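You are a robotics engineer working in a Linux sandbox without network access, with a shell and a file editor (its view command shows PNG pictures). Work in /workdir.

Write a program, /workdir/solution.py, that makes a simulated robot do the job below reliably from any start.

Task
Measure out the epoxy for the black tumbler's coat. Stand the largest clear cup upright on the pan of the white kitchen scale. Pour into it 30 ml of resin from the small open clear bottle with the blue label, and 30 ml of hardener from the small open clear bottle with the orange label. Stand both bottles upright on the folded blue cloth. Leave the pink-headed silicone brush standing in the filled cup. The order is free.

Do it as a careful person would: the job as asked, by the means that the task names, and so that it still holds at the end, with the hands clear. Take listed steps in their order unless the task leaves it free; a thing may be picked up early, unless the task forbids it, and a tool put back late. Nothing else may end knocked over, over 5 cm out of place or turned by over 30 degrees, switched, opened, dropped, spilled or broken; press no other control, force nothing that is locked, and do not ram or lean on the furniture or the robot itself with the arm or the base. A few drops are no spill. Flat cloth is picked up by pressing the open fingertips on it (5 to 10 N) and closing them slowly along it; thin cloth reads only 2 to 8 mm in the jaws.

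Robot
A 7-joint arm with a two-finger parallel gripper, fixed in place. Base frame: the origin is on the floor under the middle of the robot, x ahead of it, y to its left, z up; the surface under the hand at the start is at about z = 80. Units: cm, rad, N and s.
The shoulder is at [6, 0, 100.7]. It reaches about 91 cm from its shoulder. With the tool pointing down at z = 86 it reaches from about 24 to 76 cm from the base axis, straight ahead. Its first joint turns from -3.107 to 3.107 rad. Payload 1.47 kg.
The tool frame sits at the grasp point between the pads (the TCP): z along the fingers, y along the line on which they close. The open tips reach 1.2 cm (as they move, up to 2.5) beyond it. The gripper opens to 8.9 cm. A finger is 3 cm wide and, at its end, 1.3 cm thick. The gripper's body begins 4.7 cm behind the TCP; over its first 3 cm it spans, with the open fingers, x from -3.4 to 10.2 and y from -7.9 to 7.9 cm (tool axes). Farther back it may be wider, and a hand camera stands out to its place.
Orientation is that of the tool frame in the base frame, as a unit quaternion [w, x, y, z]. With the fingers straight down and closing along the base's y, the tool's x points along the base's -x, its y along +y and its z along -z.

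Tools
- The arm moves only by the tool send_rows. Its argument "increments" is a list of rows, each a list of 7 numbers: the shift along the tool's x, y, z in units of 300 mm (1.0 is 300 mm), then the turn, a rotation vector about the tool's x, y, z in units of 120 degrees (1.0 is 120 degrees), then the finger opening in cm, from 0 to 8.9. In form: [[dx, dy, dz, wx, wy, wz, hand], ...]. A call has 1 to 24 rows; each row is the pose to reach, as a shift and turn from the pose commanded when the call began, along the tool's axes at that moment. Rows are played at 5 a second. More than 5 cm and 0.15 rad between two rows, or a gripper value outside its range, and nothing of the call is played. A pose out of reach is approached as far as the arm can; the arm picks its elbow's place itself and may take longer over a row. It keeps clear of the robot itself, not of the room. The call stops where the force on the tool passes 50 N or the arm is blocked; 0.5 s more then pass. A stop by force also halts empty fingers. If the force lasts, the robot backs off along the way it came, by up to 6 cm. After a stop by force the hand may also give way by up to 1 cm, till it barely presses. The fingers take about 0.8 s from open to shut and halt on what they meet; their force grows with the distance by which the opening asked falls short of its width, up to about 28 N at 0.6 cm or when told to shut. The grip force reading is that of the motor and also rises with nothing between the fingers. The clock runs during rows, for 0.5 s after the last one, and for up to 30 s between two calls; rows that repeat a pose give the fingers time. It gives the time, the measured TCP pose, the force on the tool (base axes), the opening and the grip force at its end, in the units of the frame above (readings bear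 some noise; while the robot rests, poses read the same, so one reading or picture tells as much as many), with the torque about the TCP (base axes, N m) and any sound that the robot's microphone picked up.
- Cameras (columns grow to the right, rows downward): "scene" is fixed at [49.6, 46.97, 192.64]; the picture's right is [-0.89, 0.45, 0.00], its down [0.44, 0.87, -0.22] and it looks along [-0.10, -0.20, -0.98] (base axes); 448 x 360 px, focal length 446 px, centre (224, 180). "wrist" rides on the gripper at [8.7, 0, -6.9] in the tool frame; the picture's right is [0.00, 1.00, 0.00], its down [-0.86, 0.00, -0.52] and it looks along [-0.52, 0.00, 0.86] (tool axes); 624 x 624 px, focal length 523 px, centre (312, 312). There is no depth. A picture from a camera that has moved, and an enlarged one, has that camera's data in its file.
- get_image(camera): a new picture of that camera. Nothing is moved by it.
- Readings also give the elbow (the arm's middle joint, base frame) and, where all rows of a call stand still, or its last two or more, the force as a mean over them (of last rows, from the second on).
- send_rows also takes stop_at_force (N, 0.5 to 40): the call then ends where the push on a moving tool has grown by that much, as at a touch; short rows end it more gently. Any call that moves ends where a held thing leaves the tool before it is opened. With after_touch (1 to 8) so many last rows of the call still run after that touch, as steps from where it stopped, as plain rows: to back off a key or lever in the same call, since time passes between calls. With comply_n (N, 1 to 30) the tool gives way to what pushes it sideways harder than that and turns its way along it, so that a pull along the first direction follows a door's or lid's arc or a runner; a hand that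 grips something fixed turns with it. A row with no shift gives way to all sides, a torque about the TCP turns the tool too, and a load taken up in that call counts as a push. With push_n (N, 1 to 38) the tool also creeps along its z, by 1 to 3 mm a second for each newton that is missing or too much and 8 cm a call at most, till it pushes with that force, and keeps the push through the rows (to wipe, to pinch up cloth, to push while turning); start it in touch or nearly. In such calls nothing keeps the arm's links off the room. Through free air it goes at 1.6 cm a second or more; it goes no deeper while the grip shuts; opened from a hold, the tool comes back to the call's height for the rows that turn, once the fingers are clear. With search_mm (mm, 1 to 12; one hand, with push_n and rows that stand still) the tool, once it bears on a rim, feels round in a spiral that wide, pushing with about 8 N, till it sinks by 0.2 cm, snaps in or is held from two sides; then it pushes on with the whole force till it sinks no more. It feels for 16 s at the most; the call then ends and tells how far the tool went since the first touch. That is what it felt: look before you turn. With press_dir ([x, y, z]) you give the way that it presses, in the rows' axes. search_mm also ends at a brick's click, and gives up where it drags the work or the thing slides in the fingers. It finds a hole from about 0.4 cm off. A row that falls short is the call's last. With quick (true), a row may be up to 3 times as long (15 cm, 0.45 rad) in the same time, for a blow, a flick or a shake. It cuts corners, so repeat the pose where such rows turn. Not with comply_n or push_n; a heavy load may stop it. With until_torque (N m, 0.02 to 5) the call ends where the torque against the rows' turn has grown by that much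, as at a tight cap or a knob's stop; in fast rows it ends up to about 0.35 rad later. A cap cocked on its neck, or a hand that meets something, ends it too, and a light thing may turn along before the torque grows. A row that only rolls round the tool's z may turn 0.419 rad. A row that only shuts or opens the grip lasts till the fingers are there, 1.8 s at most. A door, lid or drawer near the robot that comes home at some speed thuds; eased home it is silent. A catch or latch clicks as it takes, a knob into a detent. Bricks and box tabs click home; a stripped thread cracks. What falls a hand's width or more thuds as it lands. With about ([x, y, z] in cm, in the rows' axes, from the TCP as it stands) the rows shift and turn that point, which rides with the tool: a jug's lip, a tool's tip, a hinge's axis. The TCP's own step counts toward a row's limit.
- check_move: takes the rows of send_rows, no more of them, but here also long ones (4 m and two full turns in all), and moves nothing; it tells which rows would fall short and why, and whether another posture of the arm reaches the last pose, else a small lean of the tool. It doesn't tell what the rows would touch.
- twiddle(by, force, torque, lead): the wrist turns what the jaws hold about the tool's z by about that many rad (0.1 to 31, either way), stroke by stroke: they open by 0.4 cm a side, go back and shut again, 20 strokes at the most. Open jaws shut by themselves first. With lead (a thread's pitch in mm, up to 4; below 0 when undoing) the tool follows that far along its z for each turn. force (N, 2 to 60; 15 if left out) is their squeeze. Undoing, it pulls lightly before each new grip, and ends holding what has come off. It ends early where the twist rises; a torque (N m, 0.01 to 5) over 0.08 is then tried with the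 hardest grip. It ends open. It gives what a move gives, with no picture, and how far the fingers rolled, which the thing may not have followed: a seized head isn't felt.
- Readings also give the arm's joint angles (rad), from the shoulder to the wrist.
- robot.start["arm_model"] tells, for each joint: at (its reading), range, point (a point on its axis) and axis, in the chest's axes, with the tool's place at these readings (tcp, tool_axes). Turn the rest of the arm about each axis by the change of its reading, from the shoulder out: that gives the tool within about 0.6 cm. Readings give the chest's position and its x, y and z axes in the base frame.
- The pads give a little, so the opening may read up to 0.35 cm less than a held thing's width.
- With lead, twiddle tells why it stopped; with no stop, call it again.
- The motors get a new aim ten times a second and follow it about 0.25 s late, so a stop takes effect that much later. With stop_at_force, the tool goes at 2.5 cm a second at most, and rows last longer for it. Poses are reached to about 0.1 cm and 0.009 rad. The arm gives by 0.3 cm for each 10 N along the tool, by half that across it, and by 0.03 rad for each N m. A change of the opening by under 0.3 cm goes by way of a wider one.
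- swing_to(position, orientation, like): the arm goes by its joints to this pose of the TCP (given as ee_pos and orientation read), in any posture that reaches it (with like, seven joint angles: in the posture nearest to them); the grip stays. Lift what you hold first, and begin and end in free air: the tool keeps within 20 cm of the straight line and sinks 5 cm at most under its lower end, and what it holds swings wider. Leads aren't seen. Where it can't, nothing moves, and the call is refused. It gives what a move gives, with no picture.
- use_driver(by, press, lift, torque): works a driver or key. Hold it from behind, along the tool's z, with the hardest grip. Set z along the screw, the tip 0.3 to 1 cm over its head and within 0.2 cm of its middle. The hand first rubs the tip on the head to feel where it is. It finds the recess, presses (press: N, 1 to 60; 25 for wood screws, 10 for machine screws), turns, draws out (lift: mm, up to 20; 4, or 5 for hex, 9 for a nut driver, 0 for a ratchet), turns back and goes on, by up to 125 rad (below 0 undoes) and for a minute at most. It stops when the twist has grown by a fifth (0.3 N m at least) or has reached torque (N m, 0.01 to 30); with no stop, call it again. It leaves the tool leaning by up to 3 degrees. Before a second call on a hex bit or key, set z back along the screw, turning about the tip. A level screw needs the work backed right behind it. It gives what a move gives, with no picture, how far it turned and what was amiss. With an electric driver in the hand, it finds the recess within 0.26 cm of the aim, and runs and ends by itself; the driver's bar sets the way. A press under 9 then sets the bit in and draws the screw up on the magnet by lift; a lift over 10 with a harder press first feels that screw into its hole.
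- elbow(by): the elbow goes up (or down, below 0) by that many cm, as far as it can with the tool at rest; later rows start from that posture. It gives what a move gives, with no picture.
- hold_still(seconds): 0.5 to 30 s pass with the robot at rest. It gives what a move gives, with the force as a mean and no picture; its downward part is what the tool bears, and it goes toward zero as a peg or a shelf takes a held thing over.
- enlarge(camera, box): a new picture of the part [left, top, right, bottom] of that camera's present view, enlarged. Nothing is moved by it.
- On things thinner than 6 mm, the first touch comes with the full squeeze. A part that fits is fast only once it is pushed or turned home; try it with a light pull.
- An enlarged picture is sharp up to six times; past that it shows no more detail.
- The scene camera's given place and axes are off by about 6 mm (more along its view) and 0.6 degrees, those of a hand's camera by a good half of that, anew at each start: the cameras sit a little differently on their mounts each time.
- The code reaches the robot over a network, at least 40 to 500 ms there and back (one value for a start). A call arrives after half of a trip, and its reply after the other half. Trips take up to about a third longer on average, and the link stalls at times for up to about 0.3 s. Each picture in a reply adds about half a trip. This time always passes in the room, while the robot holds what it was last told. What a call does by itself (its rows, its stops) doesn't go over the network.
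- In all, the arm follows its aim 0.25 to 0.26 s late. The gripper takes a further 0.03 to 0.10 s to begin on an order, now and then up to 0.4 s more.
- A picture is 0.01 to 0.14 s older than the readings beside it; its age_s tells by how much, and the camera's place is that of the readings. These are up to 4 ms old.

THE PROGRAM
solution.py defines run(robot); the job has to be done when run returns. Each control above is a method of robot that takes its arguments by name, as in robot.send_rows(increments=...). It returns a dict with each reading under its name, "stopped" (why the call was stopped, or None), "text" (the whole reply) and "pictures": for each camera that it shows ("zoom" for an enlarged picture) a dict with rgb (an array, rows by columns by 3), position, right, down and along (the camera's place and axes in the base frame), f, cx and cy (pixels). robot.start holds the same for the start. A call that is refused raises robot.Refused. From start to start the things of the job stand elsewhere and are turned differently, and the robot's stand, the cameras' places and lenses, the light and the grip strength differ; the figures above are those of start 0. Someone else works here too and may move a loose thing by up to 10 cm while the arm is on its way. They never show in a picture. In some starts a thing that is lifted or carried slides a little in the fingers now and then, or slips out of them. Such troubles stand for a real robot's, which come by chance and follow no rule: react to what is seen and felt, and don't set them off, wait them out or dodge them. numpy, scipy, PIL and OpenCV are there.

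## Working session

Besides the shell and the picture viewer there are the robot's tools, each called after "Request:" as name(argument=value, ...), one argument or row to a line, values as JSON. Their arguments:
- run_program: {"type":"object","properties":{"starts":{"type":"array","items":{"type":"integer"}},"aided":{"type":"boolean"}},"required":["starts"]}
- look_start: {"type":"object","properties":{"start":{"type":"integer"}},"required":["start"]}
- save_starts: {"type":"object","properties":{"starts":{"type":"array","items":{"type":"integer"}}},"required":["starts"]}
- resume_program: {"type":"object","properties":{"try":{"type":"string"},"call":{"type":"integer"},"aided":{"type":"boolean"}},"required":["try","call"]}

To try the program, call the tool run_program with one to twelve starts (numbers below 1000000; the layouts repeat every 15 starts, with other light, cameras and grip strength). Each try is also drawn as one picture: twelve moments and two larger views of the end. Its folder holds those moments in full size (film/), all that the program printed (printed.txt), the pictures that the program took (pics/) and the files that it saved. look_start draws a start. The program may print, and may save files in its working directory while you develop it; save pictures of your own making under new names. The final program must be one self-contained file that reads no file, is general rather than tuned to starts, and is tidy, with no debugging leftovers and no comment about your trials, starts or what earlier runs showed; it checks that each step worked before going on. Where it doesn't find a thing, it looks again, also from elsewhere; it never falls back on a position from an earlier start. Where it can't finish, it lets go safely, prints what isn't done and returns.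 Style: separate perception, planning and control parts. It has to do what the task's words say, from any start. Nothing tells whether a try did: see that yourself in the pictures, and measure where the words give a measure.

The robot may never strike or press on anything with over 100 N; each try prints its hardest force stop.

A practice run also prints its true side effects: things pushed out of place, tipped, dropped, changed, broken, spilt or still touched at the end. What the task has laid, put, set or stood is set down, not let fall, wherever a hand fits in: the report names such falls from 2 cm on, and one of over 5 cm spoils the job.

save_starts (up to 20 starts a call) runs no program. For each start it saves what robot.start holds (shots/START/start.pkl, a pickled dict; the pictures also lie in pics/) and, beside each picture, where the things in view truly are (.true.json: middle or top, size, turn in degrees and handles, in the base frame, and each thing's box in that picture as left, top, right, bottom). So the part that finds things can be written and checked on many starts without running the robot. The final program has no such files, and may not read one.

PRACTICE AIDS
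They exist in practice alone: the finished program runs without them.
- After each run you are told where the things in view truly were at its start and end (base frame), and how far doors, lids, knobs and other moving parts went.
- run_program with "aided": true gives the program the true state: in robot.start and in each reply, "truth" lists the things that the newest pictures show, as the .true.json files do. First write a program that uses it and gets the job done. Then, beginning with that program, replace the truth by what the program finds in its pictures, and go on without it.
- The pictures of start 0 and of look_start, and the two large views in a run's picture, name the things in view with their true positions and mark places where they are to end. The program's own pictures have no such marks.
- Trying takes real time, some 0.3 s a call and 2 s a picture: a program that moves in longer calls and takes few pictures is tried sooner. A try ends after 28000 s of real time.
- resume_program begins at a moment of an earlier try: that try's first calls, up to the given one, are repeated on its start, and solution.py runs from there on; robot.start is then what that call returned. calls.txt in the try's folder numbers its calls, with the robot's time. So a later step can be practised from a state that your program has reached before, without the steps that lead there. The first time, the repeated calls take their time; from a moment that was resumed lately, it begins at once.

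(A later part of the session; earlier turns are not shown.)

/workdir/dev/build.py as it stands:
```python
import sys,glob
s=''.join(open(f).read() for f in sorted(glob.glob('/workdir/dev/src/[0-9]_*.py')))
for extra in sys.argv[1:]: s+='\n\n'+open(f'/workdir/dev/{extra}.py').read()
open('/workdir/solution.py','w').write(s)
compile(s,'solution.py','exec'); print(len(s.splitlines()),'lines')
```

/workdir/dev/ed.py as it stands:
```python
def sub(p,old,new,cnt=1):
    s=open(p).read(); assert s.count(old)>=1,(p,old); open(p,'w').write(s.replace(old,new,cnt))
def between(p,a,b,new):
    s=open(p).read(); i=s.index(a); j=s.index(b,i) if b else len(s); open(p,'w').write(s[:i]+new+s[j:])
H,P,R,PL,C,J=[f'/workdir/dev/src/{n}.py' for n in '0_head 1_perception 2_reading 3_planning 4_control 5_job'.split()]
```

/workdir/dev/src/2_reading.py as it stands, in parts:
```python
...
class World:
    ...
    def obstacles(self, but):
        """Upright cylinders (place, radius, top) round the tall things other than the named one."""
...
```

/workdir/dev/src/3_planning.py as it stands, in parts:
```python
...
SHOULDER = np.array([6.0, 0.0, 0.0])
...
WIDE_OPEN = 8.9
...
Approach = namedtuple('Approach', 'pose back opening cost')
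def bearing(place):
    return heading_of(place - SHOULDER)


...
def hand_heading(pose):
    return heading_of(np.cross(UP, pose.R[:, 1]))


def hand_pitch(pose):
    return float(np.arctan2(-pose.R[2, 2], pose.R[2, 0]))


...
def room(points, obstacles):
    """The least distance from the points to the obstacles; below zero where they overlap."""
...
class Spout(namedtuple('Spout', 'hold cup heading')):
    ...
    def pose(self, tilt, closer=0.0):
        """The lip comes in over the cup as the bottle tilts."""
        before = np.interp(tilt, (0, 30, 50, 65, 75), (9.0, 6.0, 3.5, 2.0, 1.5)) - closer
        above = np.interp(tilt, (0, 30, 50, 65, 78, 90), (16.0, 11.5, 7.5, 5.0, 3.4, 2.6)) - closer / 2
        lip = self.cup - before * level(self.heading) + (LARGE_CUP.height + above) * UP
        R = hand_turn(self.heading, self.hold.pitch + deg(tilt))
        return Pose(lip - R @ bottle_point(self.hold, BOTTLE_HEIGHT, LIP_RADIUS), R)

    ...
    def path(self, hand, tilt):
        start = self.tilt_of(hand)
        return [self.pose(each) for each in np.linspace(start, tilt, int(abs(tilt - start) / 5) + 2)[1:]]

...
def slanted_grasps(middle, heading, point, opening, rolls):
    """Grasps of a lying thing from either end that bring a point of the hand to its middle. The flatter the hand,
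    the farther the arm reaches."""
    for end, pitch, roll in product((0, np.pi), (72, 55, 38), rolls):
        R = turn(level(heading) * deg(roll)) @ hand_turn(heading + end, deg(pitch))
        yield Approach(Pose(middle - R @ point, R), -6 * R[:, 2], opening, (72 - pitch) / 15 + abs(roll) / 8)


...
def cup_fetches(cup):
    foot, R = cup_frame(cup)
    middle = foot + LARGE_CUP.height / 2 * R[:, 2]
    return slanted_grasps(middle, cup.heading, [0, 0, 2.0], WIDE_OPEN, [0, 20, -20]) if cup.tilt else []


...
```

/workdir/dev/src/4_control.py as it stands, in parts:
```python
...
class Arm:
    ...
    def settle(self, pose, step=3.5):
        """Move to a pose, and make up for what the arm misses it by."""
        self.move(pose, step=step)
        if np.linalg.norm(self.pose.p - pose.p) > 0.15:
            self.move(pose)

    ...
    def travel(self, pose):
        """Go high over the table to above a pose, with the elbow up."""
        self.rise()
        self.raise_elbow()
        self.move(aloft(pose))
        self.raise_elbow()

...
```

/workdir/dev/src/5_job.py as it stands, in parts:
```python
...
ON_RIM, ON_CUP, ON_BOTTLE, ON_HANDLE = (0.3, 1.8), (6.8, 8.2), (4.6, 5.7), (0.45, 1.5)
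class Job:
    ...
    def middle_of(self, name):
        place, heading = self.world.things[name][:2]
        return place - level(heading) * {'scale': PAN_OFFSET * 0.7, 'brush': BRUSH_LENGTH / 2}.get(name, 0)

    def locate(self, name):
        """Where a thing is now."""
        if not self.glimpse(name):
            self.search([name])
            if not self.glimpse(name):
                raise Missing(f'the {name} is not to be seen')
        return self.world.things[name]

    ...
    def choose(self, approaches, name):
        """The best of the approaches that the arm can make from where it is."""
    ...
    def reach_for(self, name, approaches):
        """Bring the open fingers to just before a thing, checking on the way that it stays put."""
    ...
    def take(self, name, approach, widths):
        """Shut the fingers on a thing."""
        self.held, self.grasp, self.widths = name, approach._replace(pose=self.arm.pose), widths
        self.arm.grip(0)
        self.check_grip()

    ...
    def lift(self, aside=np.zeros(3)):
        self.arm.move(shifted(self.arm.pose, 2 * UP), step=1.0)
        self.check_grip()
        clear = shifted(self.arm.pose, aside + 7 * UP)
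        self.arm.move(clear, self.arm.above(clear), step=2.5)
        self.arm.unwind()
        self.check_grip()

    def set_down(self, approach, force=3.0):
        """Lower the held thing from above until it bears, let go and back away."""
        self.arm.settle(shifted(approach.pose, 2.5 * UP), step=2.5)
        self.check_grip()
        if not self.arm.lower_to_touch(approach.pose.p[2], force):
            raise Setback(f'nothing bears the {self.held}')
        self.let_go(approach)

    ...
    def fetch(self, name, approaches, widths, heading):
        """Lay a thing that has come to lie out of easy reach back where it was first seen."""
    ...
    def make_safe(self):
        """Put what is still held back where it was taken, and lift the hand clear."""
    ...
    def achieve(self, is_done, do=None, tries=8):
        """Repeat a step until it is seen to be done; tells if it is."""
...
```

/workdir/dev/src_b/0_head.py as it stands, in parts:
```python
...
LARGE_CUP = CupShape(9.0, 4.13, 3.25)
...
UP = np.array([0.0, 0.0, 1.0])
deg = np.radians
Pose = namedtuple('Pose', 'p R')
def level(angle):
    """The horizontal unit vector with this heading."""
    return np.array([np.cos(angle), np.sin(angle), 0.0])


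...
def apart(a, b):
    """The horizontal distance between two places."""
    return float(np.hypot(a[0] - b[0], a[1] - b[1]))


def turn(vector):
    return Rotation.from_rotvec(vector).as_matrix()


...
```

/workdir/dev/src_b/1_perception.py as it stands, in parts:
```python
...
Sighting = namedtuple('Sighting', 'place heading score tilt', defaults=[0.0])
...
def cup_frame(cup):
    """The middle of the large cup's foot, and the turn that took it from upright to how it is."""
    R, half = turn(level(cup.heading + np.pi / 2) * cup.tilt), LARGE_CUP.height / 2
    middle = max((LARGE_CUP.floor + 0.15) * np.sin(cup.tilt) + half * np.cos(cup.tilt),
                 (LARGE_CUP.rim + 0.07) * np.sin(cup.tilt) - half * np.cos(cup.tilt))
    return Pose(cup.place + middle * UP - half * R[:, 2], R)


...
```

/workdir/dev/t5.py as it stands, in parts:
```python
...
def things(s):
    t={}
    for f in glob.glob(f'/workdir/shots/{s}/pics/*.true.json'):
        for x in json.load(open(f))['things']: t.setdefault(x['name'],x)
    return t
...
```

```bash
cd /workdir; sed -n '/> move_cup/,$p' runs/048_start4/log.txt | grep -v "check" | sed -E 's/ELB.*//' | cut -c1-200 | awk '/> fetch/{c++} c>=1' | head -90; grep -c . runs/048_start4/log.txt
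```

```text
> fetch cup 3.179506373199939
  #72 image wrist
    saw cup [81.23  2.55 80.  ] s=0.76 err=0.26 | brush [69.5  11.58 80.  ] s=0.30 err=0.12  9.3s
> choose cup
< choose (array([80.54,  3.12, 85.85]), -88, 2.5)
  #80 send_ n=13 t=299.6 p=[78.54, 4.77, 105.09] o=8.9 F=[0.4, 0.5, 0.7] q=[ 0.54  0.81 -0.76  0.92  0.23  1.2   1.57]   
  #81 elbow n=0 t=301.0 p=[78.53, 4.79, 105.11] o=8.9 F=[0.2, -0.6, 0.4] q=[ 0.54  0.81 -0.76  0.93  0.23  1.2   1.57]   SHORT row 1 
> drift cup
  #82 image wrist
    saw cup [81.22  2.61 80.  ] s=0.75 err=0.21 (of ('cup',)) 9.8s
< drift [-0.01  0.06  0.  ]
  #83 send_ n=4 t=313.6 p=[78.29, 4.76, 91.29] o=8.9 F=[0.3, 0.0, 0.4] q=[ 0.62  0.85 -0.73  1.29  0.24  0.83  1.6 ]   
  #84 send_ n=1 t=314.5 p=[78.6, 4.86, 91.16] o=8.9 F=[-0.1, -0.9, -0.4] q=[ 0.61  0.87 -0.72  1.26  0.25  0.85  1.6 ]   
> drift cup
  #85 image wrist
    saw cup [81.14  2.91 80.  ] s=0.69 err=0.20 (of ('cup',)) 7.1s
< drift [-0.1   0.36  0.  ]
  #86 send_ n=2 t=323.4 p=[79.16, 4.59, 88.96] o=8.9 F=[-0.1, 1.2, 0.0] q=[ 0.59  0.91 -0.71  1.26  0.26  0.8   1.6 ]   
> drift cup
  #87 image wrist
    saw cup [81.04  3.01 80.  ] s=0.65 err=0.33 (of ('cup',)) 4.0s
< drift [-0.19  0.46  0.  ]
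  #88 send_ n=2 t=329.0 p=[80.25, 3.64, 87.16] o=8.9 F=[0.3, 0.1, 0.9] q=[ 0.55  0.96 -0.69  1.21  0.27  0.79  1.59]   
  #89 send_ n=1 t=329.9 p=[80.38, 3.5, 86.93] o=8.9 F=[0.6, -1.3, -0.6] q=[ 0.54  0.97 -0.69  1.2   0.27  0.79  1.59]   
  #90 send_ n=10 t=332.7 p=[80.32, 3.53, 85.41] o=8.9 F=[-0.5, 0.2, 0.3] q=[ 0.54  0.99 -0.68  1.22  0.28  0.76  1.6 ]   
> take cup
  #91 send_ n=2 t=334.2 p=[80.35, 3.59, 85.65] o=6.95 F=[-1.6, -0.1, 3.5] q=[ 0.54  0.98 -0.67  1.21  0.28  0.76  1.59]   
> lift
    TRUE large mixing cup [81.1  2.8 83.7] -> [81.   2.7 85.5] 6.0 85
  #92 send_ n=2 t=336.1 p=[80.26, 3.53, 87.42] o=6.95 F=[0.4, 0.3, -0.6] q=[ 0.54  0.96 -0.68  1.2   0.27  0.8   1.59]   
    TRUE large mixing cup [81.   2.7 85.5] -> [ 81.2   3.  103. ] 6.0 85
  #94 send_ n=8 t=338.9 p=[80.47, 3.76, 104.94] o=6.95 F=[0.0, 1.0, -0.5] q=[ 0.39  0.93 -0.68  0.68  0.24  1.29  1.57]   
> choose cup
  #95 elbow n=0 t=340.2 p=[80.48, 3.79, 104.97] o=6.95 F=[-0.3, -0.4, -0.5] q=[ 0.35  0.9  -0.54  0.68  0.11  1.28  1.61]   SHORT row 1 
< choose (array([80.68,  3.31, 85.41]), -83, 5.0)
  #107 elbow n=0 t=344.2 p=[80.48, 3.77, 104.94] o=6.95 F=[-0.6, -0.1, -0.2] q=[ 0.35  0.9  -0.54  0.68  0.11  1.28  1.61]   SHORT row 1 
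  #108 send_ n=1 t=345.1 p=[80.59, 3.31, 104.95] o=6.95 F=[0.5, 0.6, -0.2] q=[ 0.32  0.83 -0.44  0.78  0.03  1.2   1.54]   
> set_down
    TRUE large mixing cup [ 81.4   2.6 103. ] -> [83.5 -1.7 83.7] 6.0 86
  #109 send_ n=7 t=347.9 p=[80.98, 3.3, 88.2] o=3.05 F=[-0.1, 1.5, 3.5] q=[ 0.38  0.87 -0.43  1.22  0.02  0.74  1.61]   
  #110 send_ n=1 t=348.9 p=[80.66, 3.4, 88.27] o=0.01 F=[-2.0, 2.2, 6.5] q=[ 0.39  0.86 -0.44  1.24  0.02  0.73  1.62]   
> make_safe
  #111 hold_ n=0 t=350.1 p=[80.66, 3.4, 88.26] o=0.01 F=[-2.1, 3.0, 5.6] q=[ 0.39  0.86 -0.44  1.24  0.02  0.73  1.62]   
    TRUE large mixing cup [83.3 -1.7 83.6] -> [84.7 -1.7 83.7] 5.0 85
  #112 send_ n=2 t=352.5 p=[80.69, 3.36, 88.24] o=8.9 F=[0.1, 0.3, 0.5] q=[ 0.39  0.86 -0.44  1.23  0.02  0.73  1.62]   
  #113 send_ n=3 t=353.9 p=[78.34, 4.84, 93.02] o=8.9 F=[-0.1, 0.0, -0.8] q=[ 0.46  0.73 -0.47  1.33 -0.02  0.78  1.64]   
  #115 send_ n=4 t=355.9 p=[78.52, 5.13, 105.13] o=8.9 F=[0.1, -0.3, 0.5] q=[ 0.41  0.71 -0.46  1.   -0.    1.12  1.57]   
> cup_is_on_pan
  #116 swing n=0 t=359.2 p=[37.08, 30.06, 105.96] o=8.9 F=[-0.8, 0.3, -0.4] q=[-0.06 -0.72  0.68  2.44  0.72  0.84 -0.54]   
  #117 elbow n=0 t=360.6 p=[37.16, 30.08, 106.0] o=8.9 F=[-0.4, 0.6, 0.7] q=[ 0.4  -0.57  0.32  2.48  0.31  0.69 -0.24]   SHORT row 1 
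  #118 image wrist
    saw scale [46.55 39.44 81.8 ] s=0.94 err=0.08  12.3s
< cup_is_on_pan False
> move_cup
  #119 swing n=0 t=375.8 p=[75.47, 2.63, 105.99] o=8.9 F=[-0.3, 0.7, 0.2] q=[ 0.38  0.39 -0.42  1.51  0.25  0.74 -0.15]   
  #120 image wrist
    saw cup [84.72 -1.78 80.  ] s=0.80 err=0.11 | brush [69.54 11.56 80.  ] s=0.30 err=0.12  10.4s
  #121 swing n=0 t=388.5 p=[75.96, -1.53, 117.96] o=8.9 F=[0.8, -0.2, -0.4] q=[-0.03  0.44  0.    1.06  0.    1.1  -0.  ]   
  #122 image wrist
    saw cup [84.78 -1.87 80.  ] s=0.83 err=0.17 | brush [69.55 11.55 80.  ] s=0.29 err=0.14  11.3s
> choose cup
> fetch cup 3.179506373199939
  #133 swing n=0 t=404.6 p=[75.99, -1.65, 105.97] o=8.9 F=[-0.5, -0.1, 0.9] q=[ 0.34  0.41 -0.45  1.48  0.27  0.75 -0.16]   
  #134 image wrist
    saw cup [84.72 -1.86 80.  ] s=0.76 err=0.18 | brush [69.54 11.62 80.  ] s=0.30 err=0.08  9.7s
> choose cup
> make_safe
> cup_is_on_pan
  #153 swing n=0 t=422.1 p=[37.02, 30.07, 105.94] o=8.9 F=[1.3, 0.8, 0.4] q=[-0.06 -0.73  0.69  2.45  0.72  0.83 -0.53]   
  #154 elbow n=0 t=423.4 p=[37.07, 30.06, 105.96] o=8.9 F=[0.7, 0.1, 0.3] q=[ 0.33 -0.59  0.39  2.48  0.37  0.7  -0.27]   SHORT row 1 
  #155 image wrist
    saw scale [46.56 39.47 81.8 ] s=0.93 err=0.07  12.0s
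< cup_is_on_pan False
> move_cup
  #156 swing n=0 t=439.0 p=[75.91, -1.63, 106.1] o=8.9 F=[0.5, -0.7, -0.3] q=[ 0.35  0.41 -0.46  1.48  0.27  0.75 -0.15]   
  #157 elbow n=0 t=440.1 p=[75.92, -1.62, 106.07] o=8.9 F=[0.1, 0.5, -0.9] q=[ 0.35  0.41 -0.46  1.48  0.27  0.75 -0.15]   SHORT row 1 
  #158 image wrist
    saw cup [84.68 -1.89 80.  ] s=0.77 err=0.23 | brush [69.55 11.57 80.  ] s=0.30 err=0.12  10.5s
> choose cup
  #159 elbow n=0 t=452.4 p=[75.92, -1.62, 106.07] o=8.9 F=[0.5, 0.0, -0.2] q=[ 0.35  0.41 -0.46  1.48  0.27  0.75 -0.15]   SHORT row 1 
> fetch cup 3.179506373199939
  #170 image wrist
    saw cup [84.68 -1.89 80.  ] s=0.76 err=0.23 | brush [69.57 11.59 80.  ] s=0.30 err=0.09  10.2s
> choose cup
  #171 elbow n=0 t=467.1 p=[75.92, -1.62, 106.07] o=8.9 F=[0.3, 0.5, -0.4] q=[ 0.35  0.41 -0.46  1.48  0.27  0.75 -0.15]   SHORT row 1 
> make_safe
> cup_is_on_pan
  #190 swing n=0 t=474.8 p=[37.1, 30.11, 106.01] o=8.9 F=[0.2, 0.2, -0.8] q=[-0.07 -0.72  0.69  2.44  0.72  0.84 -0.54]   
  #191 elbow n=0 t=476.2 p=[37.11, 30.09, 106.05] o=8.9 F=[0.2, 0.2, 0.1] q=[ 0.34 -0.58  0.37  2.47  0.37  0.7  -0.28]   SHORT row 1 
  #192 image wrist
446
```

```bash
cd /workdir; cat > /tmp/e.py <<'EOF'
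import sys; sys.path.insert(0,'/workdir/dev')
from ed import *
sub(PL,"""    middle = foot + LARGE_CUP.height / 2 * R[:, 2]
    return slanted_grasps(middle, cup.heading, [0, 0, 2.0], WIDE_OPEN, [0, 20, -20]) if cup.tilt else []""",
"""    middle = foot + LARGE_CUP.height / 2 * R[:, 2] + 0.5 * UP
    return slanted_grasps(middle, cup.heading, [1.2, 0, 1.4], WIDE_OPEN, [0, 20, -20]) if cup.tilt else []""")
EOF
python3 /tmp/e.py
cat > dev/exp10.py <<'EOF'
def _run(robot):
    job=Job(robot); a=job.arm; w=job.world
    steps=list(job.steps())
    print(steps[0][0],job.achieve(*steps[0][1:]))
    rng=np.random.default_rng(int(abs(robot.start['ee_pos'][0]*1000+robot.start['ee_pos'][1]*77)))
    b0=job.locate('brush'); h0=b0.heading
    def far(name,lo,hi,gap):
        for _ in range(3000):
            p=b0.place+rng.uniform(2,13)*level(h0)+rng.uniform(-8,16)*level(h0-np.pi/2)
            if lo<apart(p,SHOULDER)<hi and room(p[None],w.obstacles(but=name))>gap and (name=='brush' or apart(p,b0.place)>9): return p
        return p
    try:
        ap=job.reach_for('cup',body_grasps); cup=w.things['cup']; a.settle(ap.pose,step=1.5); w.cup_may_lie=True
        job.take('cup',ap,ON_CUP); job.lift()
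        foot,R=cup_frame(cup); hand=Pose(ap.pose.p-foot,ap.pose.R); hh=hand_heading(hand)
        def lay():
            for d in range(-60,61,20):
                s=Sighting(cup.place,bearing(cup.place)+np.pi+deg(d),0,deg(84.5)); f,RR=cup_frame(s); Y=turn(UP*(s.heading-hh))
                for Y in (turn(UP*(s.heading+np.pi-hh)),):
                    s2=s._replace(heading=s.heading+np.pi); f,RR=cup_frame(s2)
                    P=Pose(f+RR@Y@hand.p,RR@Y@hand.R); yield Approach(P,-7*P.R[:,2],WIDE_OPEN,abs(abs(d)-40)/30)
        l=job.choose(lay(),'cup'); a.travel(l.pose); job.set_down(l)
        first=w.first['cup']; spot=far('cup',71,80,8); w.first['cup']=first._replace(place=spot)
        try: job.fetch('cup',cup_fetches,ON_CUP,rng.uniform(-np.pi,np.pi))
        finally: w.first['cup']=first
        c=job.locate('cup'); print('cup laid at',c.place,'r=%.0f'%apart(c.place,SHOULDER),'mouth %.0f from radial'%((np.degrees(c.heading-bearing(c.place))+180)%360-180),'tilt %.0f'%np.degrees(c.tilt))
    except Setback as e: print('cup setup',e)
    print(steps[1][0],job.achieve(*steps[1][1:]))
    try:
        job.make_safe()
        first=w.first['brush']; h=bearing(b0.place)+np.pi+rng.uniform(-1.8,1.8); mid=far('brush',68,80,12); w.first['brush']=first._replace(place=mid+7.75*level(h))
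        try: job.fetch('brush',brush_fetches,ON_HANDLE,h)
        finally: w.first['brush']=first
        c=job.locate('brush'); m=job.middle_of('brush'); print('brush laid at',m,'r=%.0f'%apart(m,SHOULDER),'head %.0f from radial'%((np.degrees(c.heading-bearing(m))+180)%360-180))
    except Setback as e: print('brush setup',e)
    print(steps[4][0],job.achieve(*steps[4][1:]))
_f=Job.fetch
def _fetch(self,name,*a):
    _f(self,name,*a); print('  fetched',name,'pitch %.0f'%np.degrees(hand_pitch(self.grasp.pose)))
Job.fetch=_fetch
EOF
python3 dev/build.py log exp10
```

```text
1690 lines
```

Request:
run_program(
  starts=[1,2,6,7,9,11],
  aided=true,
)

```text
start 1: the program ran to its end; ended at 250 s after 168 calls; force stops 1, the hardest at 54 N; side effects: none; picture: runs/049_start1/film.png
truly, at the start (base frame, cm): large mixing cup middle [70.4, 16.4, 84.5], turned -97.0 degrees; kitchen scale pan top [46.5, 32.4, 81.8], turned -45.0 degrees; fast resin bottle middle [28.5, 35.9, 86.9], turned -128.0 degrees; folded cleaning cloth middle [18.0, 56.1, 81.0], turned -158.0 degrees; fast hardener bottle middle [56.5, 12.2, 86.9], turned -133.0 degrees; silicone brush middle [64.1, -0.8, 80.5], turned -45.0 degrees; big cup top [70.4, 16.4, 80.4], turned -97.0 degrees; kitchen scale middle [45.3, 31.1, 80.9], turned -45.0 degrees; kitchen scale tare button middle [43.1, 21.1, 81.9], slid to -0.0 (shut 0.0, open 0.2); mixing cup middle [42.1, 59.0, 83.3], turned -49.0 degrees; mixing cup middle [36.8, 65.8, 83.3], turned -63.0 degrees
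truly, at the end (base frame, cm): large mixing cup middle [46.4, 32.7, 86.3], turned -72.0 degrees; kitchen scale pan top [46.5, 32.4, 81.8], turned -45.0 degrees; fast resin bottle middle [28.5, 35.9, 86.9], turned -128.0 degrees; folded cleaning cloth middle [18.0, 56.1, 81.0], turned -158.0 degrees; fast hardener bottle middle [56.5, 12.2, 86.9], turned -132.0 degrees; silicone brush middle [46.9, 30.8, 88.9], turned 12.0 degrees; big cup top [46.4, 32.7, 82.2], turned -72.0 degrees; kitchen scale middle [45.3, 31.1, 80.9], turned -45.0 degrees; kitchen scale tare button middle [43.1, 21.1, 81.9], slid to -0.0 (shut 0.0, open 0.2); mixing cup middle [42.1, 59.0, 83.3], turned -49.0 degrees; turner switch middle [59.8, 60.4, 94.1], turned to -12.0 degrees (shut -12.0, open 12.0); drive socket middle [63.4, 56.8, 89.6], turned to 0.0 degrees (shut 0.0, open 360.0); cup turner middle [68.3, 51.8, 86.9], turned -45.0 degrees; turner arm middle [74.6, 45.6, 89.6], turned 135.0 degrees; mixing cup middle [36.8, 65.8, 83.3], turned -63.0 degrees
truly, parts that move: kitchen scale tare button slides from 0 (shut) to 2 (open) mm: -0 at the start, -0 to -0 on the way, -0 at the end; turner switch turns from -12 (shut) to 12 (open) degrees: -12 at the start, -12 to -12 on the way, -12 at the end; drive socket turns from 0 (shut) to 360 (open) degrees: 0 at the start, 0 to 0 on the way, 0 at the end
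find the things True
cup setup stopped in row 5: the force on the tool passed its limit at 54 N (the readings are from after the stop); the commanded pose is now the measured one
stand the cup on the scale True
  fetched brush pitch 72
brush laid at [69.51  4.03 80.  ] r=64 head 94 from radial
Setback: the brush does not jut out over an edge
stand the brush in the cup True

start 2: the program ran to its end; ended at 416 s after 221 calls; force stops 0; side effects: none; picture: runs/049_start2/film.png
truly, at the start (base frame, cm): large mixing cup middle [59.6, 10.4, 84.5], turned -139.0 degrees; kitchen scale pan top [46.5, 32.4, 81.8], turned -45.0 degrees; fast resin bottle middle [36.5, 48.2, 86.9], turned 18.0 degrees; folded cleaning cloth middle [16.6, 55.1, 81.0], turned 65.0 degrees; fast hardener bottle middle [51.8, 16.2, 86.9], turned 154.0 degrees; silicone brush middle [64.1, -0.8, 80.5], turned -45.0 degrees; big cup top [59.6, 10.4, 80.4], turned -139.0 degrees; kitchen scale tare button middle [43.1, 21.2, 81.9], slid to -0.0 (shut 0.0, open 0.2); kitchen scale middle [45.2, 31.1, 80.9], turned -45.0 degrees
truly, at the end (base frame, cm): large mixing cup middle [46.9, 32.4, 86.3], turned -169.0 degrees; kitchen scale pan top [46.5, 32.4, 81.8], turned -45.0 degrees; fast resin bottle middle [36.5, 48.2, 86.9], turned 18.0 degrees; folded cleaning cloth middle [16.6, 55.1, 81.0], turned 65.0 degrees; fast hardener bottle middle [51.8, 16.2, 86.9], turned 154.0 degrees; silicone brush middle [47.4, 30.3, 89.0], turned 10.0 degrees; big cup top [46.9, 32.4, 82.2], turned -169.0 degrees; kitchen scale middle [45.2, 31.1, 80.9], turned -45.0 degrees; kitchen scale tare button middle [43.1, 21.2, 81.9], slid to -0.0 (shut 0.0, open 0.2);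 mixing cup middle [42.0, 59.1, 83.3], turned -48.0 degrees; turner switch middle [59.8, 60.4, 94.1], turned to -12.0 degrees (shut -12.0, open 12.0); drive socket middle [63.4, 56.8, 89.6], turned to 0.0 degrees (shut 0.0, open 360.0); cup turner middle [68.3, 51.9, 86.9], turned -45.0 degrees; turner arm middle [74.6, 45.6, 89.6], turned 135.0 degrees; mixing cup middle [36.7, 65.8, 83.3], turned -63.0 degrees
truly, parts that move: kitchen scale tare button slides from 0 (shut) to 2 (open) mm: -0 at the start, -0 to -0 on the way, -0 at the end; turner switch turns from -12 (shut) to 12 (open) degrees: -12 at the start, -12 to -12 on the way, -12 at the end; drive socket turns from 0 (shut) to 360 (open) degrees: 0 at the start, 0 to 0 on the way, 0 at the end
find the things True
cup setup the cup is not where it was
stand the cup on the scale True
  fetched brush pitch 72
brush laid at [72.95  3.29 80.  ] r=67 head 61 from radial
Setback: the brush does not jut out over an edge
Setback: the brush is not where it was
stand the brush in the cup True

start 6: the program ran to its end; ended at 517 s after 291 calls; force stops 0; side effects: none; picture: runs/049_start6/film.png
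truly, at the start (base frame, cm): large mixing cup middle [60.3, 16.1, 84.5], turned -69.0 degrees; kitchen scale pan top [43.0, 28.9, 81.8], turned -45.0 degrees; fast resin bottle middle [22.0, 35.5, 86.9], turned 171.0 degrees; folded cleaning cloth middle [11.2, 50.0, 81.0], turned -42.0 degrees; fast hardener bottle middle [72.1, 7.2, 86.9], turned -75.0 degrees; silicone brush middle [60.6, -4.4, 80.5], turned -45.0 degrees; big cup top [60.3, 16.1, 80.4], turned -69.0 degrees; kitchen scale tare button middle [39.5, 17.6, 81.9], slid to -0.0 (shut 0.0, open 0.2)
truly, at the end (base frame, cm): large mixing cup middle [43.7, 29.0, 86.3], turned -6.0 degrees; kitchen scale pan top [43.0, 28.9, 81.8], turned -45.0 degrees; fast resin bottle middle [22.0, 35.5, 86.9], turned 171.0 degrees; folded cleaning cloth middle [11.2, 50.0, 81.0], turned -42.0 degrees; fast hardener bottle middle [72.1, 7.2, 86.9], turned -75.0 degrees; silicone brush middle [42.0, 30.1, 88.9], turned -110.0 degrees; big cup top [43.7, 29.0, 82.2], turned -6.0 degrees; kitchen scale middle [41.7, 27.6, 80.9], turned -45.0 degrees; kitchen scale tare button middle [39.5, 17.6, 81.9], slid to -0.0 (shut 0.0, open 0.2); mixing cup middle [38.5, 55.5, 83.3], turned -48.0 degrees; turner switch middle [56.2, 56.8, 94.1], turned to -12.0 degrees (shut -12.0, open 12.0); drive socket middle [59.9, 53.3, 89.6], turned to 0.0 degrees (shut 0.0, open 360.0); cup turner middle [64.7, 48.3, 86.9], turned -45.0 degrees; turner arm middle [71.0, 42.1, 89.6], turned 135.0 degrees; mixing cup middle [33.2, 62.2, 83.3], turned -63.0 degrees
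truly, parts that move: kitchen scale tare button slides from 0 (shut) to 2 (open) mm: -0 at the start, -0 to -0 on the way, -0 at the end; turner switch turns from -12 (shut) to 12 (open) degrees: -12 at the start, -12 to -12 on the way, -12 at the end; drive socket turns from 0 (shut) to 360 (open) degrees: 0 at the start, 0 to 0 on the way, 0 at the end
find the things True
  fetched cup pitch 72
cup laid at [80.15 -4.71 80.  ] r=74 mouth 23 from radial tilt 85
  fetched cup pitch 72
Setback: the cup is not where it was
stand the cup on the scale True
  fetched brush pitch 72
brush laid at [69.25 -8.41 80.  ] r=64 head -5 from radial
Setback: the brush does not jut out over an edge
stand the brush in the cup True

start 7: the program ran to its end; ended at 724 s after 344 calls; force stops 0; side effects: big cup broken; picture: runs/049_start7/film.png
truly, at the start (base frame, cm): large mixing cup middle [60.1, 21.8, 84.5], turned 99.0 degrees; kitchen scale pan top [43.0, 35.9, 81.8], turned -45.0 degrees; fast resin bottle middle [21.8, 42.8, 86.9], turned -21.0 degrees; folded cleaning cloth middle [16.3, 58.7, 81.0], turned -45.0 degrees; fast hardener bottle middle [70.7, 10.9, 86.9], turned -28.0 degrees; silicone brush middle [60.6, 2.7, 80.5], turned -45.0 degrees; big cup top [60.1, 21.8, 80.4], turned 99.0 degrees
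truly, at the end (base frame, cm): large mixing cup middle [43.2, 36.6, 86.3], turned 162.0 degrees; kitchen scale pan top [43.0, 35.9, 81.8], turned -45.0 degrees; fast resin bottle middle [21.8, 42.8, 86.9], turned -21.0 degrees; folded cleaning cloth middle [16.3, 58.7, 81.0], turned -45.0 degrees; fast hardener bottle middle [70.7, 10.9, 86.9], turned -28.0 degrees; silicone brush middle [43.9, 34.7, 88.9], turned 20.0 degrees; big cup top [43.2, 36.6, 82.2], turned 162.0 degrees; kitchen scale middle [41.7, 34.6, 80.9], turned -45.0 degrees; kitchen scale tare button middle [39.5, 24.7, 81.9], slid to -0.0 (shut 0.0, open 0.2); turner switch middle [56.3, 63.9, 94.1], turned to -12.0 degrees (shut -12.0, open 12.0); mixing cup middle [38.5, 62.6, 83.3], turned -49.0 degrees; drive socket middle [59.9, 60.3, 89.6], turned to 0.0 degrees (shut 0.0, open 360.0); cup turner middle [64.8, 55.4, 86.9], turned -45.0 degrees; turner arm middle [71.1, 49.1, 89.6], turned 135.0 degrees; mixing cup middle [33.2, 69.3, 83.3], turned -63.0 degrees
truly, parts that move: turner switch turns from -12 (shut) to 12 (open) degrees: -12 at the start, -12 to -12 on the way, -12 at the end; kitchen scale tare button slides from 0 (shut) to 2 (open) mm: -0 at the start, -0 to -0 on the way, -0 at the end; drive socket turns from 0 (shut) to 360 (open) degrees: 0 at the start, 0 to 0 on the way, 0 at the end
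find the things True
  fetched cup pitch 72
cup laid at [82.04  6.36 80.  ] r=76 mouth -174 from radial tilt 85
Setback: the cup is not where it was
Setback: the arm fell short of its aim
Setback: the arm fell short of its aim
Setback: the arm fell short of its aim
Setback: the arm fell short of its aim
Setback: the arm fell short of its aim
stand the cup on the scale True
  fetched brush pitch 55
brush laid at [74.17 -1.74 80.  ] r=68 head 61 from radial
Setback: the brush does not jut out over an edge
stand the brush in the cup True

start 9: the program ran to its end; ended at 246 s after 185 calls; force stops 0; side effects: hardener bottle tipped; spilled 28 ml or g; something was spilt; picture: runs/049_start9/film.png
truly, at the start (base frame, cm): large mixing cup middle [72.0, 24.6, 84.5], turned 41.0 degrees; kitchen scale pan top [50.0, 35.9, 81.8], turned -45.0 degrees; fast resin bottle middle [37.6, 43.7, 86.9], turned -15.0 degrees; folded cleaning cloth middle [18.1, 56.4, 81.0], turned 48.0 degrees; fast hardener bottle middle [62.2, 27.5, 86.9], turned 57.0 degrees; silicone brush middle [67.7, 2.7, 80.5], turned -45.0 degrees; big cup top [72.0, 24.6, 80.4], turned 41.0 degrees; kitchen scale tare button middle [46.6, 24.7, 81.9], slid to -0.0 (shut 0.0, open 0.2); kitchen scale middle [48.8, 34.7, 80.9], turned -45.0 degrees
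truly, at the end (base frame, cm): large mixing cup middle [50.2, 35.7, 86.3], turned 95.0 degrees; kitchen scale pan top [50.0, 35.9, 81.8], turned -45.0 degrees; fast resin bottle middle [37.6, 43.7, 86.9], turned -15.0 degrees; folded cleaning cloth middle [18.1, 56.4, 81.0], turned 48.0 degrees; fast hardener bottle middle [70.5, 23.9, 82.6], turned 67.0 degrees; silicone brush middle [50.7, 33.7, 89.0], turned 11.0 degrees; big cup top [50.2, 35.7, 82.2], turned 95.0 degrees; kitchen scale tare button middle [46.6, 24.7, 81.9], slid to -0.0 (shut 0.0, open 0.2); kitchen scale middle [48.8, 34.7, 80.9], turned -45.0 degrees; mixing cup middle [45.6, 62.6, 83.3], turned -48.0 degrees; turner switch middle [63.3, 63.9, 94.1], turned to -12.0 degrees (shut -12.0, open 12.0); drive socket middle [66.9, 60.4, 89.6], turned to 0.0 degrees (shut 0.0, open 360.0); cup turner middle [71.8, 55.4, 86.9], turned -45.0 degrees; turner arm middle [78.1, 49.2, 89.6], turned 135.0 degrees; mixing cup middle [40.3, 69.3, 83.3], turned -63.0 degrees
truly, parts that move: kitchen scale tare button slides from 0 (shut) to 2 (open) mm: -0 at the start, -0 to -0 on the way, -0 at the end; turner switch turns from -12 (shut) to 12 (open) degrees: -12 at the start, -12 to -12 on the way, -12 at the end; drive socket turns from 0 (shut) to 360 (open) degrees: 0 at the start, 0 to 0 on the way, 0 at the end
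find the things True
cup setup the cup has been moved
stand the cup on the scale True
  fetched brush pitch 72
brush laid at [70.22  5.81 80.  ] r=64 head 67 from radial
Setback: the brush does not jut out over an edge
stand the brush in the cup True

start 11: the program ran to its end; ended at 231 s after 165 calls; force stops 0; side effects: none; picture: runs/049_start11/film.png
truly, at the start (base frame, cm): large mixing cup middle [62.8, 33.5, 84.5], turned -160.0 degrees; kitchen scale pan top [46.5, 39.5, 81.8], turned -45.0 degrees; fast resin bottle middle [23.7, 43.8, 86.9], turned 38.0 degrees; folded cleaning cloth middle [20.9, 63.1, 81.0], turned -147.0 degrees; fast hardener bottle middle [58.4, 19.5, 86.9], turned -36.0 degrees; silicone brush middle [64.1, 6.2, 80.5], turned -45.0 degrees; big cup top [62.8, 33.5, 80.4], turned -160.0 degrees; kitchen scale tare button middle [43.1, 28.2, 81.9], slid to -0.0 (shut 0.0, open 0.2)
truly, at the end (base frame, cm): large mixing cup middle [46.4, 40.2, 86.3], turned -142.0 degrees; kitchen scale pan top [46.5, 39.5, 81.8], turned -45.0 degrees; fast resin bottle middle [23.7, 43.8, 86.9], turned 38.0 degrees; folded cleaning cloth middle [20.9, 63.1, 81.0], turned -147.0 degrees; fast hardener bottle middle [58.4, 19.5, 86.9], turned -36.0 degrees; silicone brush middle [47.3, 38.4, 89.0], turned 37.0 degrees; big cup top [46.4, 40.2, 82.2], turned -142.0 degrees; kitchen scale middle [45.2, 38.2, 80.9], turned -45.0 degrees; kitchen scale tare button middle [43.1, 28.2, 81.9], slid to -0.0 (shut 0.0, open 0.2); mixing cup middle [42.0, 66.1, 83.3], turned -48.0 degrees; turner switch middle [59.8, 67.4, 94.1], turned to -12.0 degrees (shut -12.0, open 12.0); drive socket middle [63.4, 63.9,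 89.6], turned to 0.0 degrees (shut 0.0, open 360.0); cup turner middle [68.3, 58.9, 86.9], turned -45.0 degrees; turner arm middle [74.6, 52.7, 89.6], turned 135.0 degrees; mixing cup middle [36.7, 72.8, 83.3], turned -63.0 degrees
truly, parts that move: kitchen scale tare button slides from 0 (shut) to 2 (open) mm: -0 at the start, -0 to -0 on the way, -0 at the end; turner switch turns from -12 (shut) to 12 (open) degrees: -12 at the start, -12 to -12 on the way, -12 at the end; drive socket turns from 0 (shut) to 360 (open) degrees: 0 at the start, 0 to 0 on the way, 0 at the end
find the things True
cup setup the arm finds no way with the cup
stand the cup on the scale True
brush setup the brush is not where it was
Setback: the brush does not jut out over an edge
stand the brush in the cup True
```

```bash
cd /workdir; f(){ sed -E 's/ELB.*//' | cut -c1-${1:-190}; }; echo == 1; grep -B22 -A6 "passed its limit" runs/049_start1/log.txt | f; echo == 9; grep -n "TRUE fast hard" runs/049_start9/log.txt | head -3; n=$(grep -n "TRUE fast hard" runs/049_start9/log.txt | head -1 | cut -d: -f1); sed -n "$((n-22)),$((n+10))p" runs/049_start9/log.txt | f
```

```text
== 1
  #25 swing n=0 t=46.5 p=[44.06, 15.26, 103.97] o=8.9 F=[-0.4, 0.1, 0.0] q=[ 1.51 -0.77 -1.11  2.19 -0.17  1.17 -1.21]   
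  #26 elbow n=0 t=48.1 p=[44.08, 15.18, 103.99] o=8.9 F=[-0.2, -0.1, -0.3] q=[ 0.74 -0.3  -0.58  2.18  0.4   1.24 -1.69]   SHORT row 1 
  #27 image wrist
    saw scale [46.56 32.35 81.8 ] s=0.94 err=0.08 (of ('scale',)) 0.4s
MOUNT 5 (array([ 0.18, -0.19,  0.17]), array([-0.27, -0.18, -0.01]))
  #28 swing n=0 t=51.5 p=[17.13, 49.94, 112.07] o=8.9 F=[0.3, 0.0, 0.2] q=[ 1.37 -0.28 -0.02  2.11 -0.01  0.78  0.01]   
  #29 image wrist
    saw cloth [18.08 56.   82.  ] s=0.97 err=0.13  2.0s
> make_safe
  #30 swing n=0 t=57.2 p=[58.22, -0.77, 106.03] o=8.9 F=[-0.4, 0.4, -0.1] q=[-0.01 -0.22 -0.01  2.22  0.01  0.61 -0.  ]   
  #31 image wrist
    saw hardener [56.53 12.12 80.  ] s=0.60 err=0.09 | brush [69.6   4.53 80.  ] s=0.30 err=0.15  1.8s
  #32 swing n=0 t=61.6 p=[64.64, 14.87, 106.07] o=8.9 F=[0.6, 0.7, 0.3] q=[ 0.12  0.05  0.13  1.93 -0.01  0.62  0.01]   
  #33 image wrist
    saw brush [69.63  4.5  80.  ] s=0.21 err=0.19 | hardener [56.55 12.17 80.  ] s=1.00 err=0.06 | cup [70.44 16.33 80.  ] s=0.96 err=0.08  1.6s
> choose cup
< choose (array([69.84, 16.28, 86.2 ]), -10, 8.67)
  #35 send_ n=6 t=66.7 p=[63.49, 15.92, 104.9] o=8.9 F=[-0.5, 1.3, 0.8] q=[ 0.04 -0.01  0.18  2.1  -2.15  0.15  2.21]   
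> drift cup
  #36 image wrist
    saw cup [70.53 16.26 80.  ] s=0.92 err=0.19 (of ('cup',)) 0.9s
< drift [ 0.09 -0.07  0.  ]
  #37 send_ n=5 t=69.7 p=[64.41, 16.13, 93.27] o=8.9 F=[0.5, -0.5, 0.4] q=[ 0.06  0.21  0.23  2.13 -2.49  0.36  2.54] stopped in row 5: the force on the tool passed its limit at 54 N (the re
> make_safe
  #39 send_ n=4 t=71.5 p=[64.04, 15.94, 105.25] o=8.9 F=[0.7, -0.5, 0.3] q=[ 0.04  0.    0.18  2.09 -2.08  0.15  2.12]   
> cup_is_on_pan
  #40 swing_to REFUSED it found no way there; nothing moved
  #41 send_ n=8 t=74.8 p=[38.67, 24.85, 106.01] o=8.9 F=[-0.3, -0.1, -0.2] q=[ 1.01 -0.66 -0.31  2.53 -0.33  0.72  0.24]   
  #42 image wrist
== 9
61:    TRUE fast hardener bottle [62.2 27.5 86.9] -> [62.7 26.6 87.1] 57.0 8
69:    TRUE fast hardener bottle [62.6 26.5 87.1] -> [67.9 24.9 86. ] 60.0 52
76:    TRUE fast hardener bottle [68.  24.9 85.9] -> [70.5 23.9 82.6] 67.0 90
MOUNT 5 (array([-0.14,  0.39, -0.06]), array([0.19, 0.39, 0.02]))
  #26 swing n=0 t=46.2 p=[17.14, 50.54, 112.01] o=8.88 F=[-0.3, 0.2, -1.1] q=[ 1.35 -0.26  0.01  2.09  0.    0.78  0.  ]   
  #27 image wrist
    saw cloth [18.12 56.34 82.  ] s=0.96 err=0.06  1.4s
> make_safe
  #28 swing n=0 t=51.0 p=[61.83, 2.73, 105.99] o=8.88 F=[-0.5, -0.1, 0.1] q=[ 0.07 -0.1  -0.02  2.1  -0.    0.6   0.  ]   
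  #29 image wrist
    saw brush [73.13  8.19 80.  ] s=0.29 err=0.06  2.0s
  #30 swing n=0 t=55.1 p=[66.51, 22.9, 105.98] o=8.88 F=[1.3, 0.9, -1.2] q=[ 0.84  0.22 -0.53  1.75  0.18  0.67 -0.12]   
  #31 elbow n=0 t=56.0 p=[66.51, 22.88, 105.99] o=8.88 F=[0.8, -0.5, 0.8] q=[ 0.84  0.22 -0.53  1.75  0.18  0.67 -0.11]   SHORT row 1 
  #32 image wrist
    saw hardener [62.24 27.48 80.  ] s=1.00 err=0.05 | cup [72.07 24.57 80.  ] s=0.85 err=0.07 | brush [73.1   8.25 80.  ] s=0.15 err=0.11  1.8s
> choose cup
  #33 elbow n=0 t=59.1 p=[66.51, 22.87, 105.99] o=8.88 F=[0.7, 0.5, -0.1] q=[ 0.84  0.22 -0.53  1.75  0.18  0.67 -0.11]   SHORT row 1 
< choose (array([71.47, 24.57, 86.2 ]), -20, 9.33)
  #35 elbow n=0 t=60.0 p=[66.51, 22.87, 105.99] o=8.88 F=[-0.5, 0.0, -0.5] q=[ 0.84  0.22 -0.53  1.75  0.18  0.67 -0.11]   SHORT row 1 
  #36 send_ n=6 t=62.6 p=[65.24, 24.37, 105.04] o=8.88 F=[0.4, 0.3, -1.0] q=[ 1.69  0.63 -1.55  2.07 -1.07 -0.17  1.69]   
  #37 elbow n=0 t=64.1 p=[65.2, 24.34, 105.08] o=8.88 F=[-1.0, 0.2, 0.7] q=[ 1.34  0.2  -0.99  1.99 -1.7   0.24  2.  ]   SHORT row 1 
> drift cup
  #38 image wrist
    saw cup [72.1  24.49 80.  ] s=0.93 err=0.15 (of ('cup',)) 0.9s
< drift [ 0.03 -0.08  0.  ]
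    TRUE fast hardener bottle [62.2 27.5 86.9] -> [62.7 26.6 87.1] 57.0 8
  #39 send_ n=5 t=66.8 p=[65.02, 24.56, 88.78] o=8.88 F=[-0.4, 1.0, 1.3] q=[ 1.1   0.5  -0.69  1.98 -2.3   0.35  2.83]   
  #40 send_ n=1 t=68.4 p=[65.14, 24.36, 89.32] o=8.88 F=[-0.5, 0.6, 0.7] q=[ 1.1   0.49 -0.7   1.98 -2.29  0.34  2.81]   
> drift cup
  #41 image wrist
    saw cup [72.08 24.5  80.  ] s=0.90 err=0.13 (of ('cup',)) 0.4s
< drift [ 0.01 -0.08  0.  ]
    TRUE large mixing cup [72.  24.6 84.5] -> [77.4 22.9 84.5] 54.0 0
    TRUE fast hardener bottle [62.6 26.5 87.1] -> [67.9 24.9 86. ] 60.0 52
  #42 send_ n=2 t=69.8 p=[67.73, 24.43, 87.94] o=8.88 F=[0.1, 0.2, -0.3] q=[ 0.98  0.57 -0.61  1.89 -2.32  0.34  2.82]   
> drift cup
```

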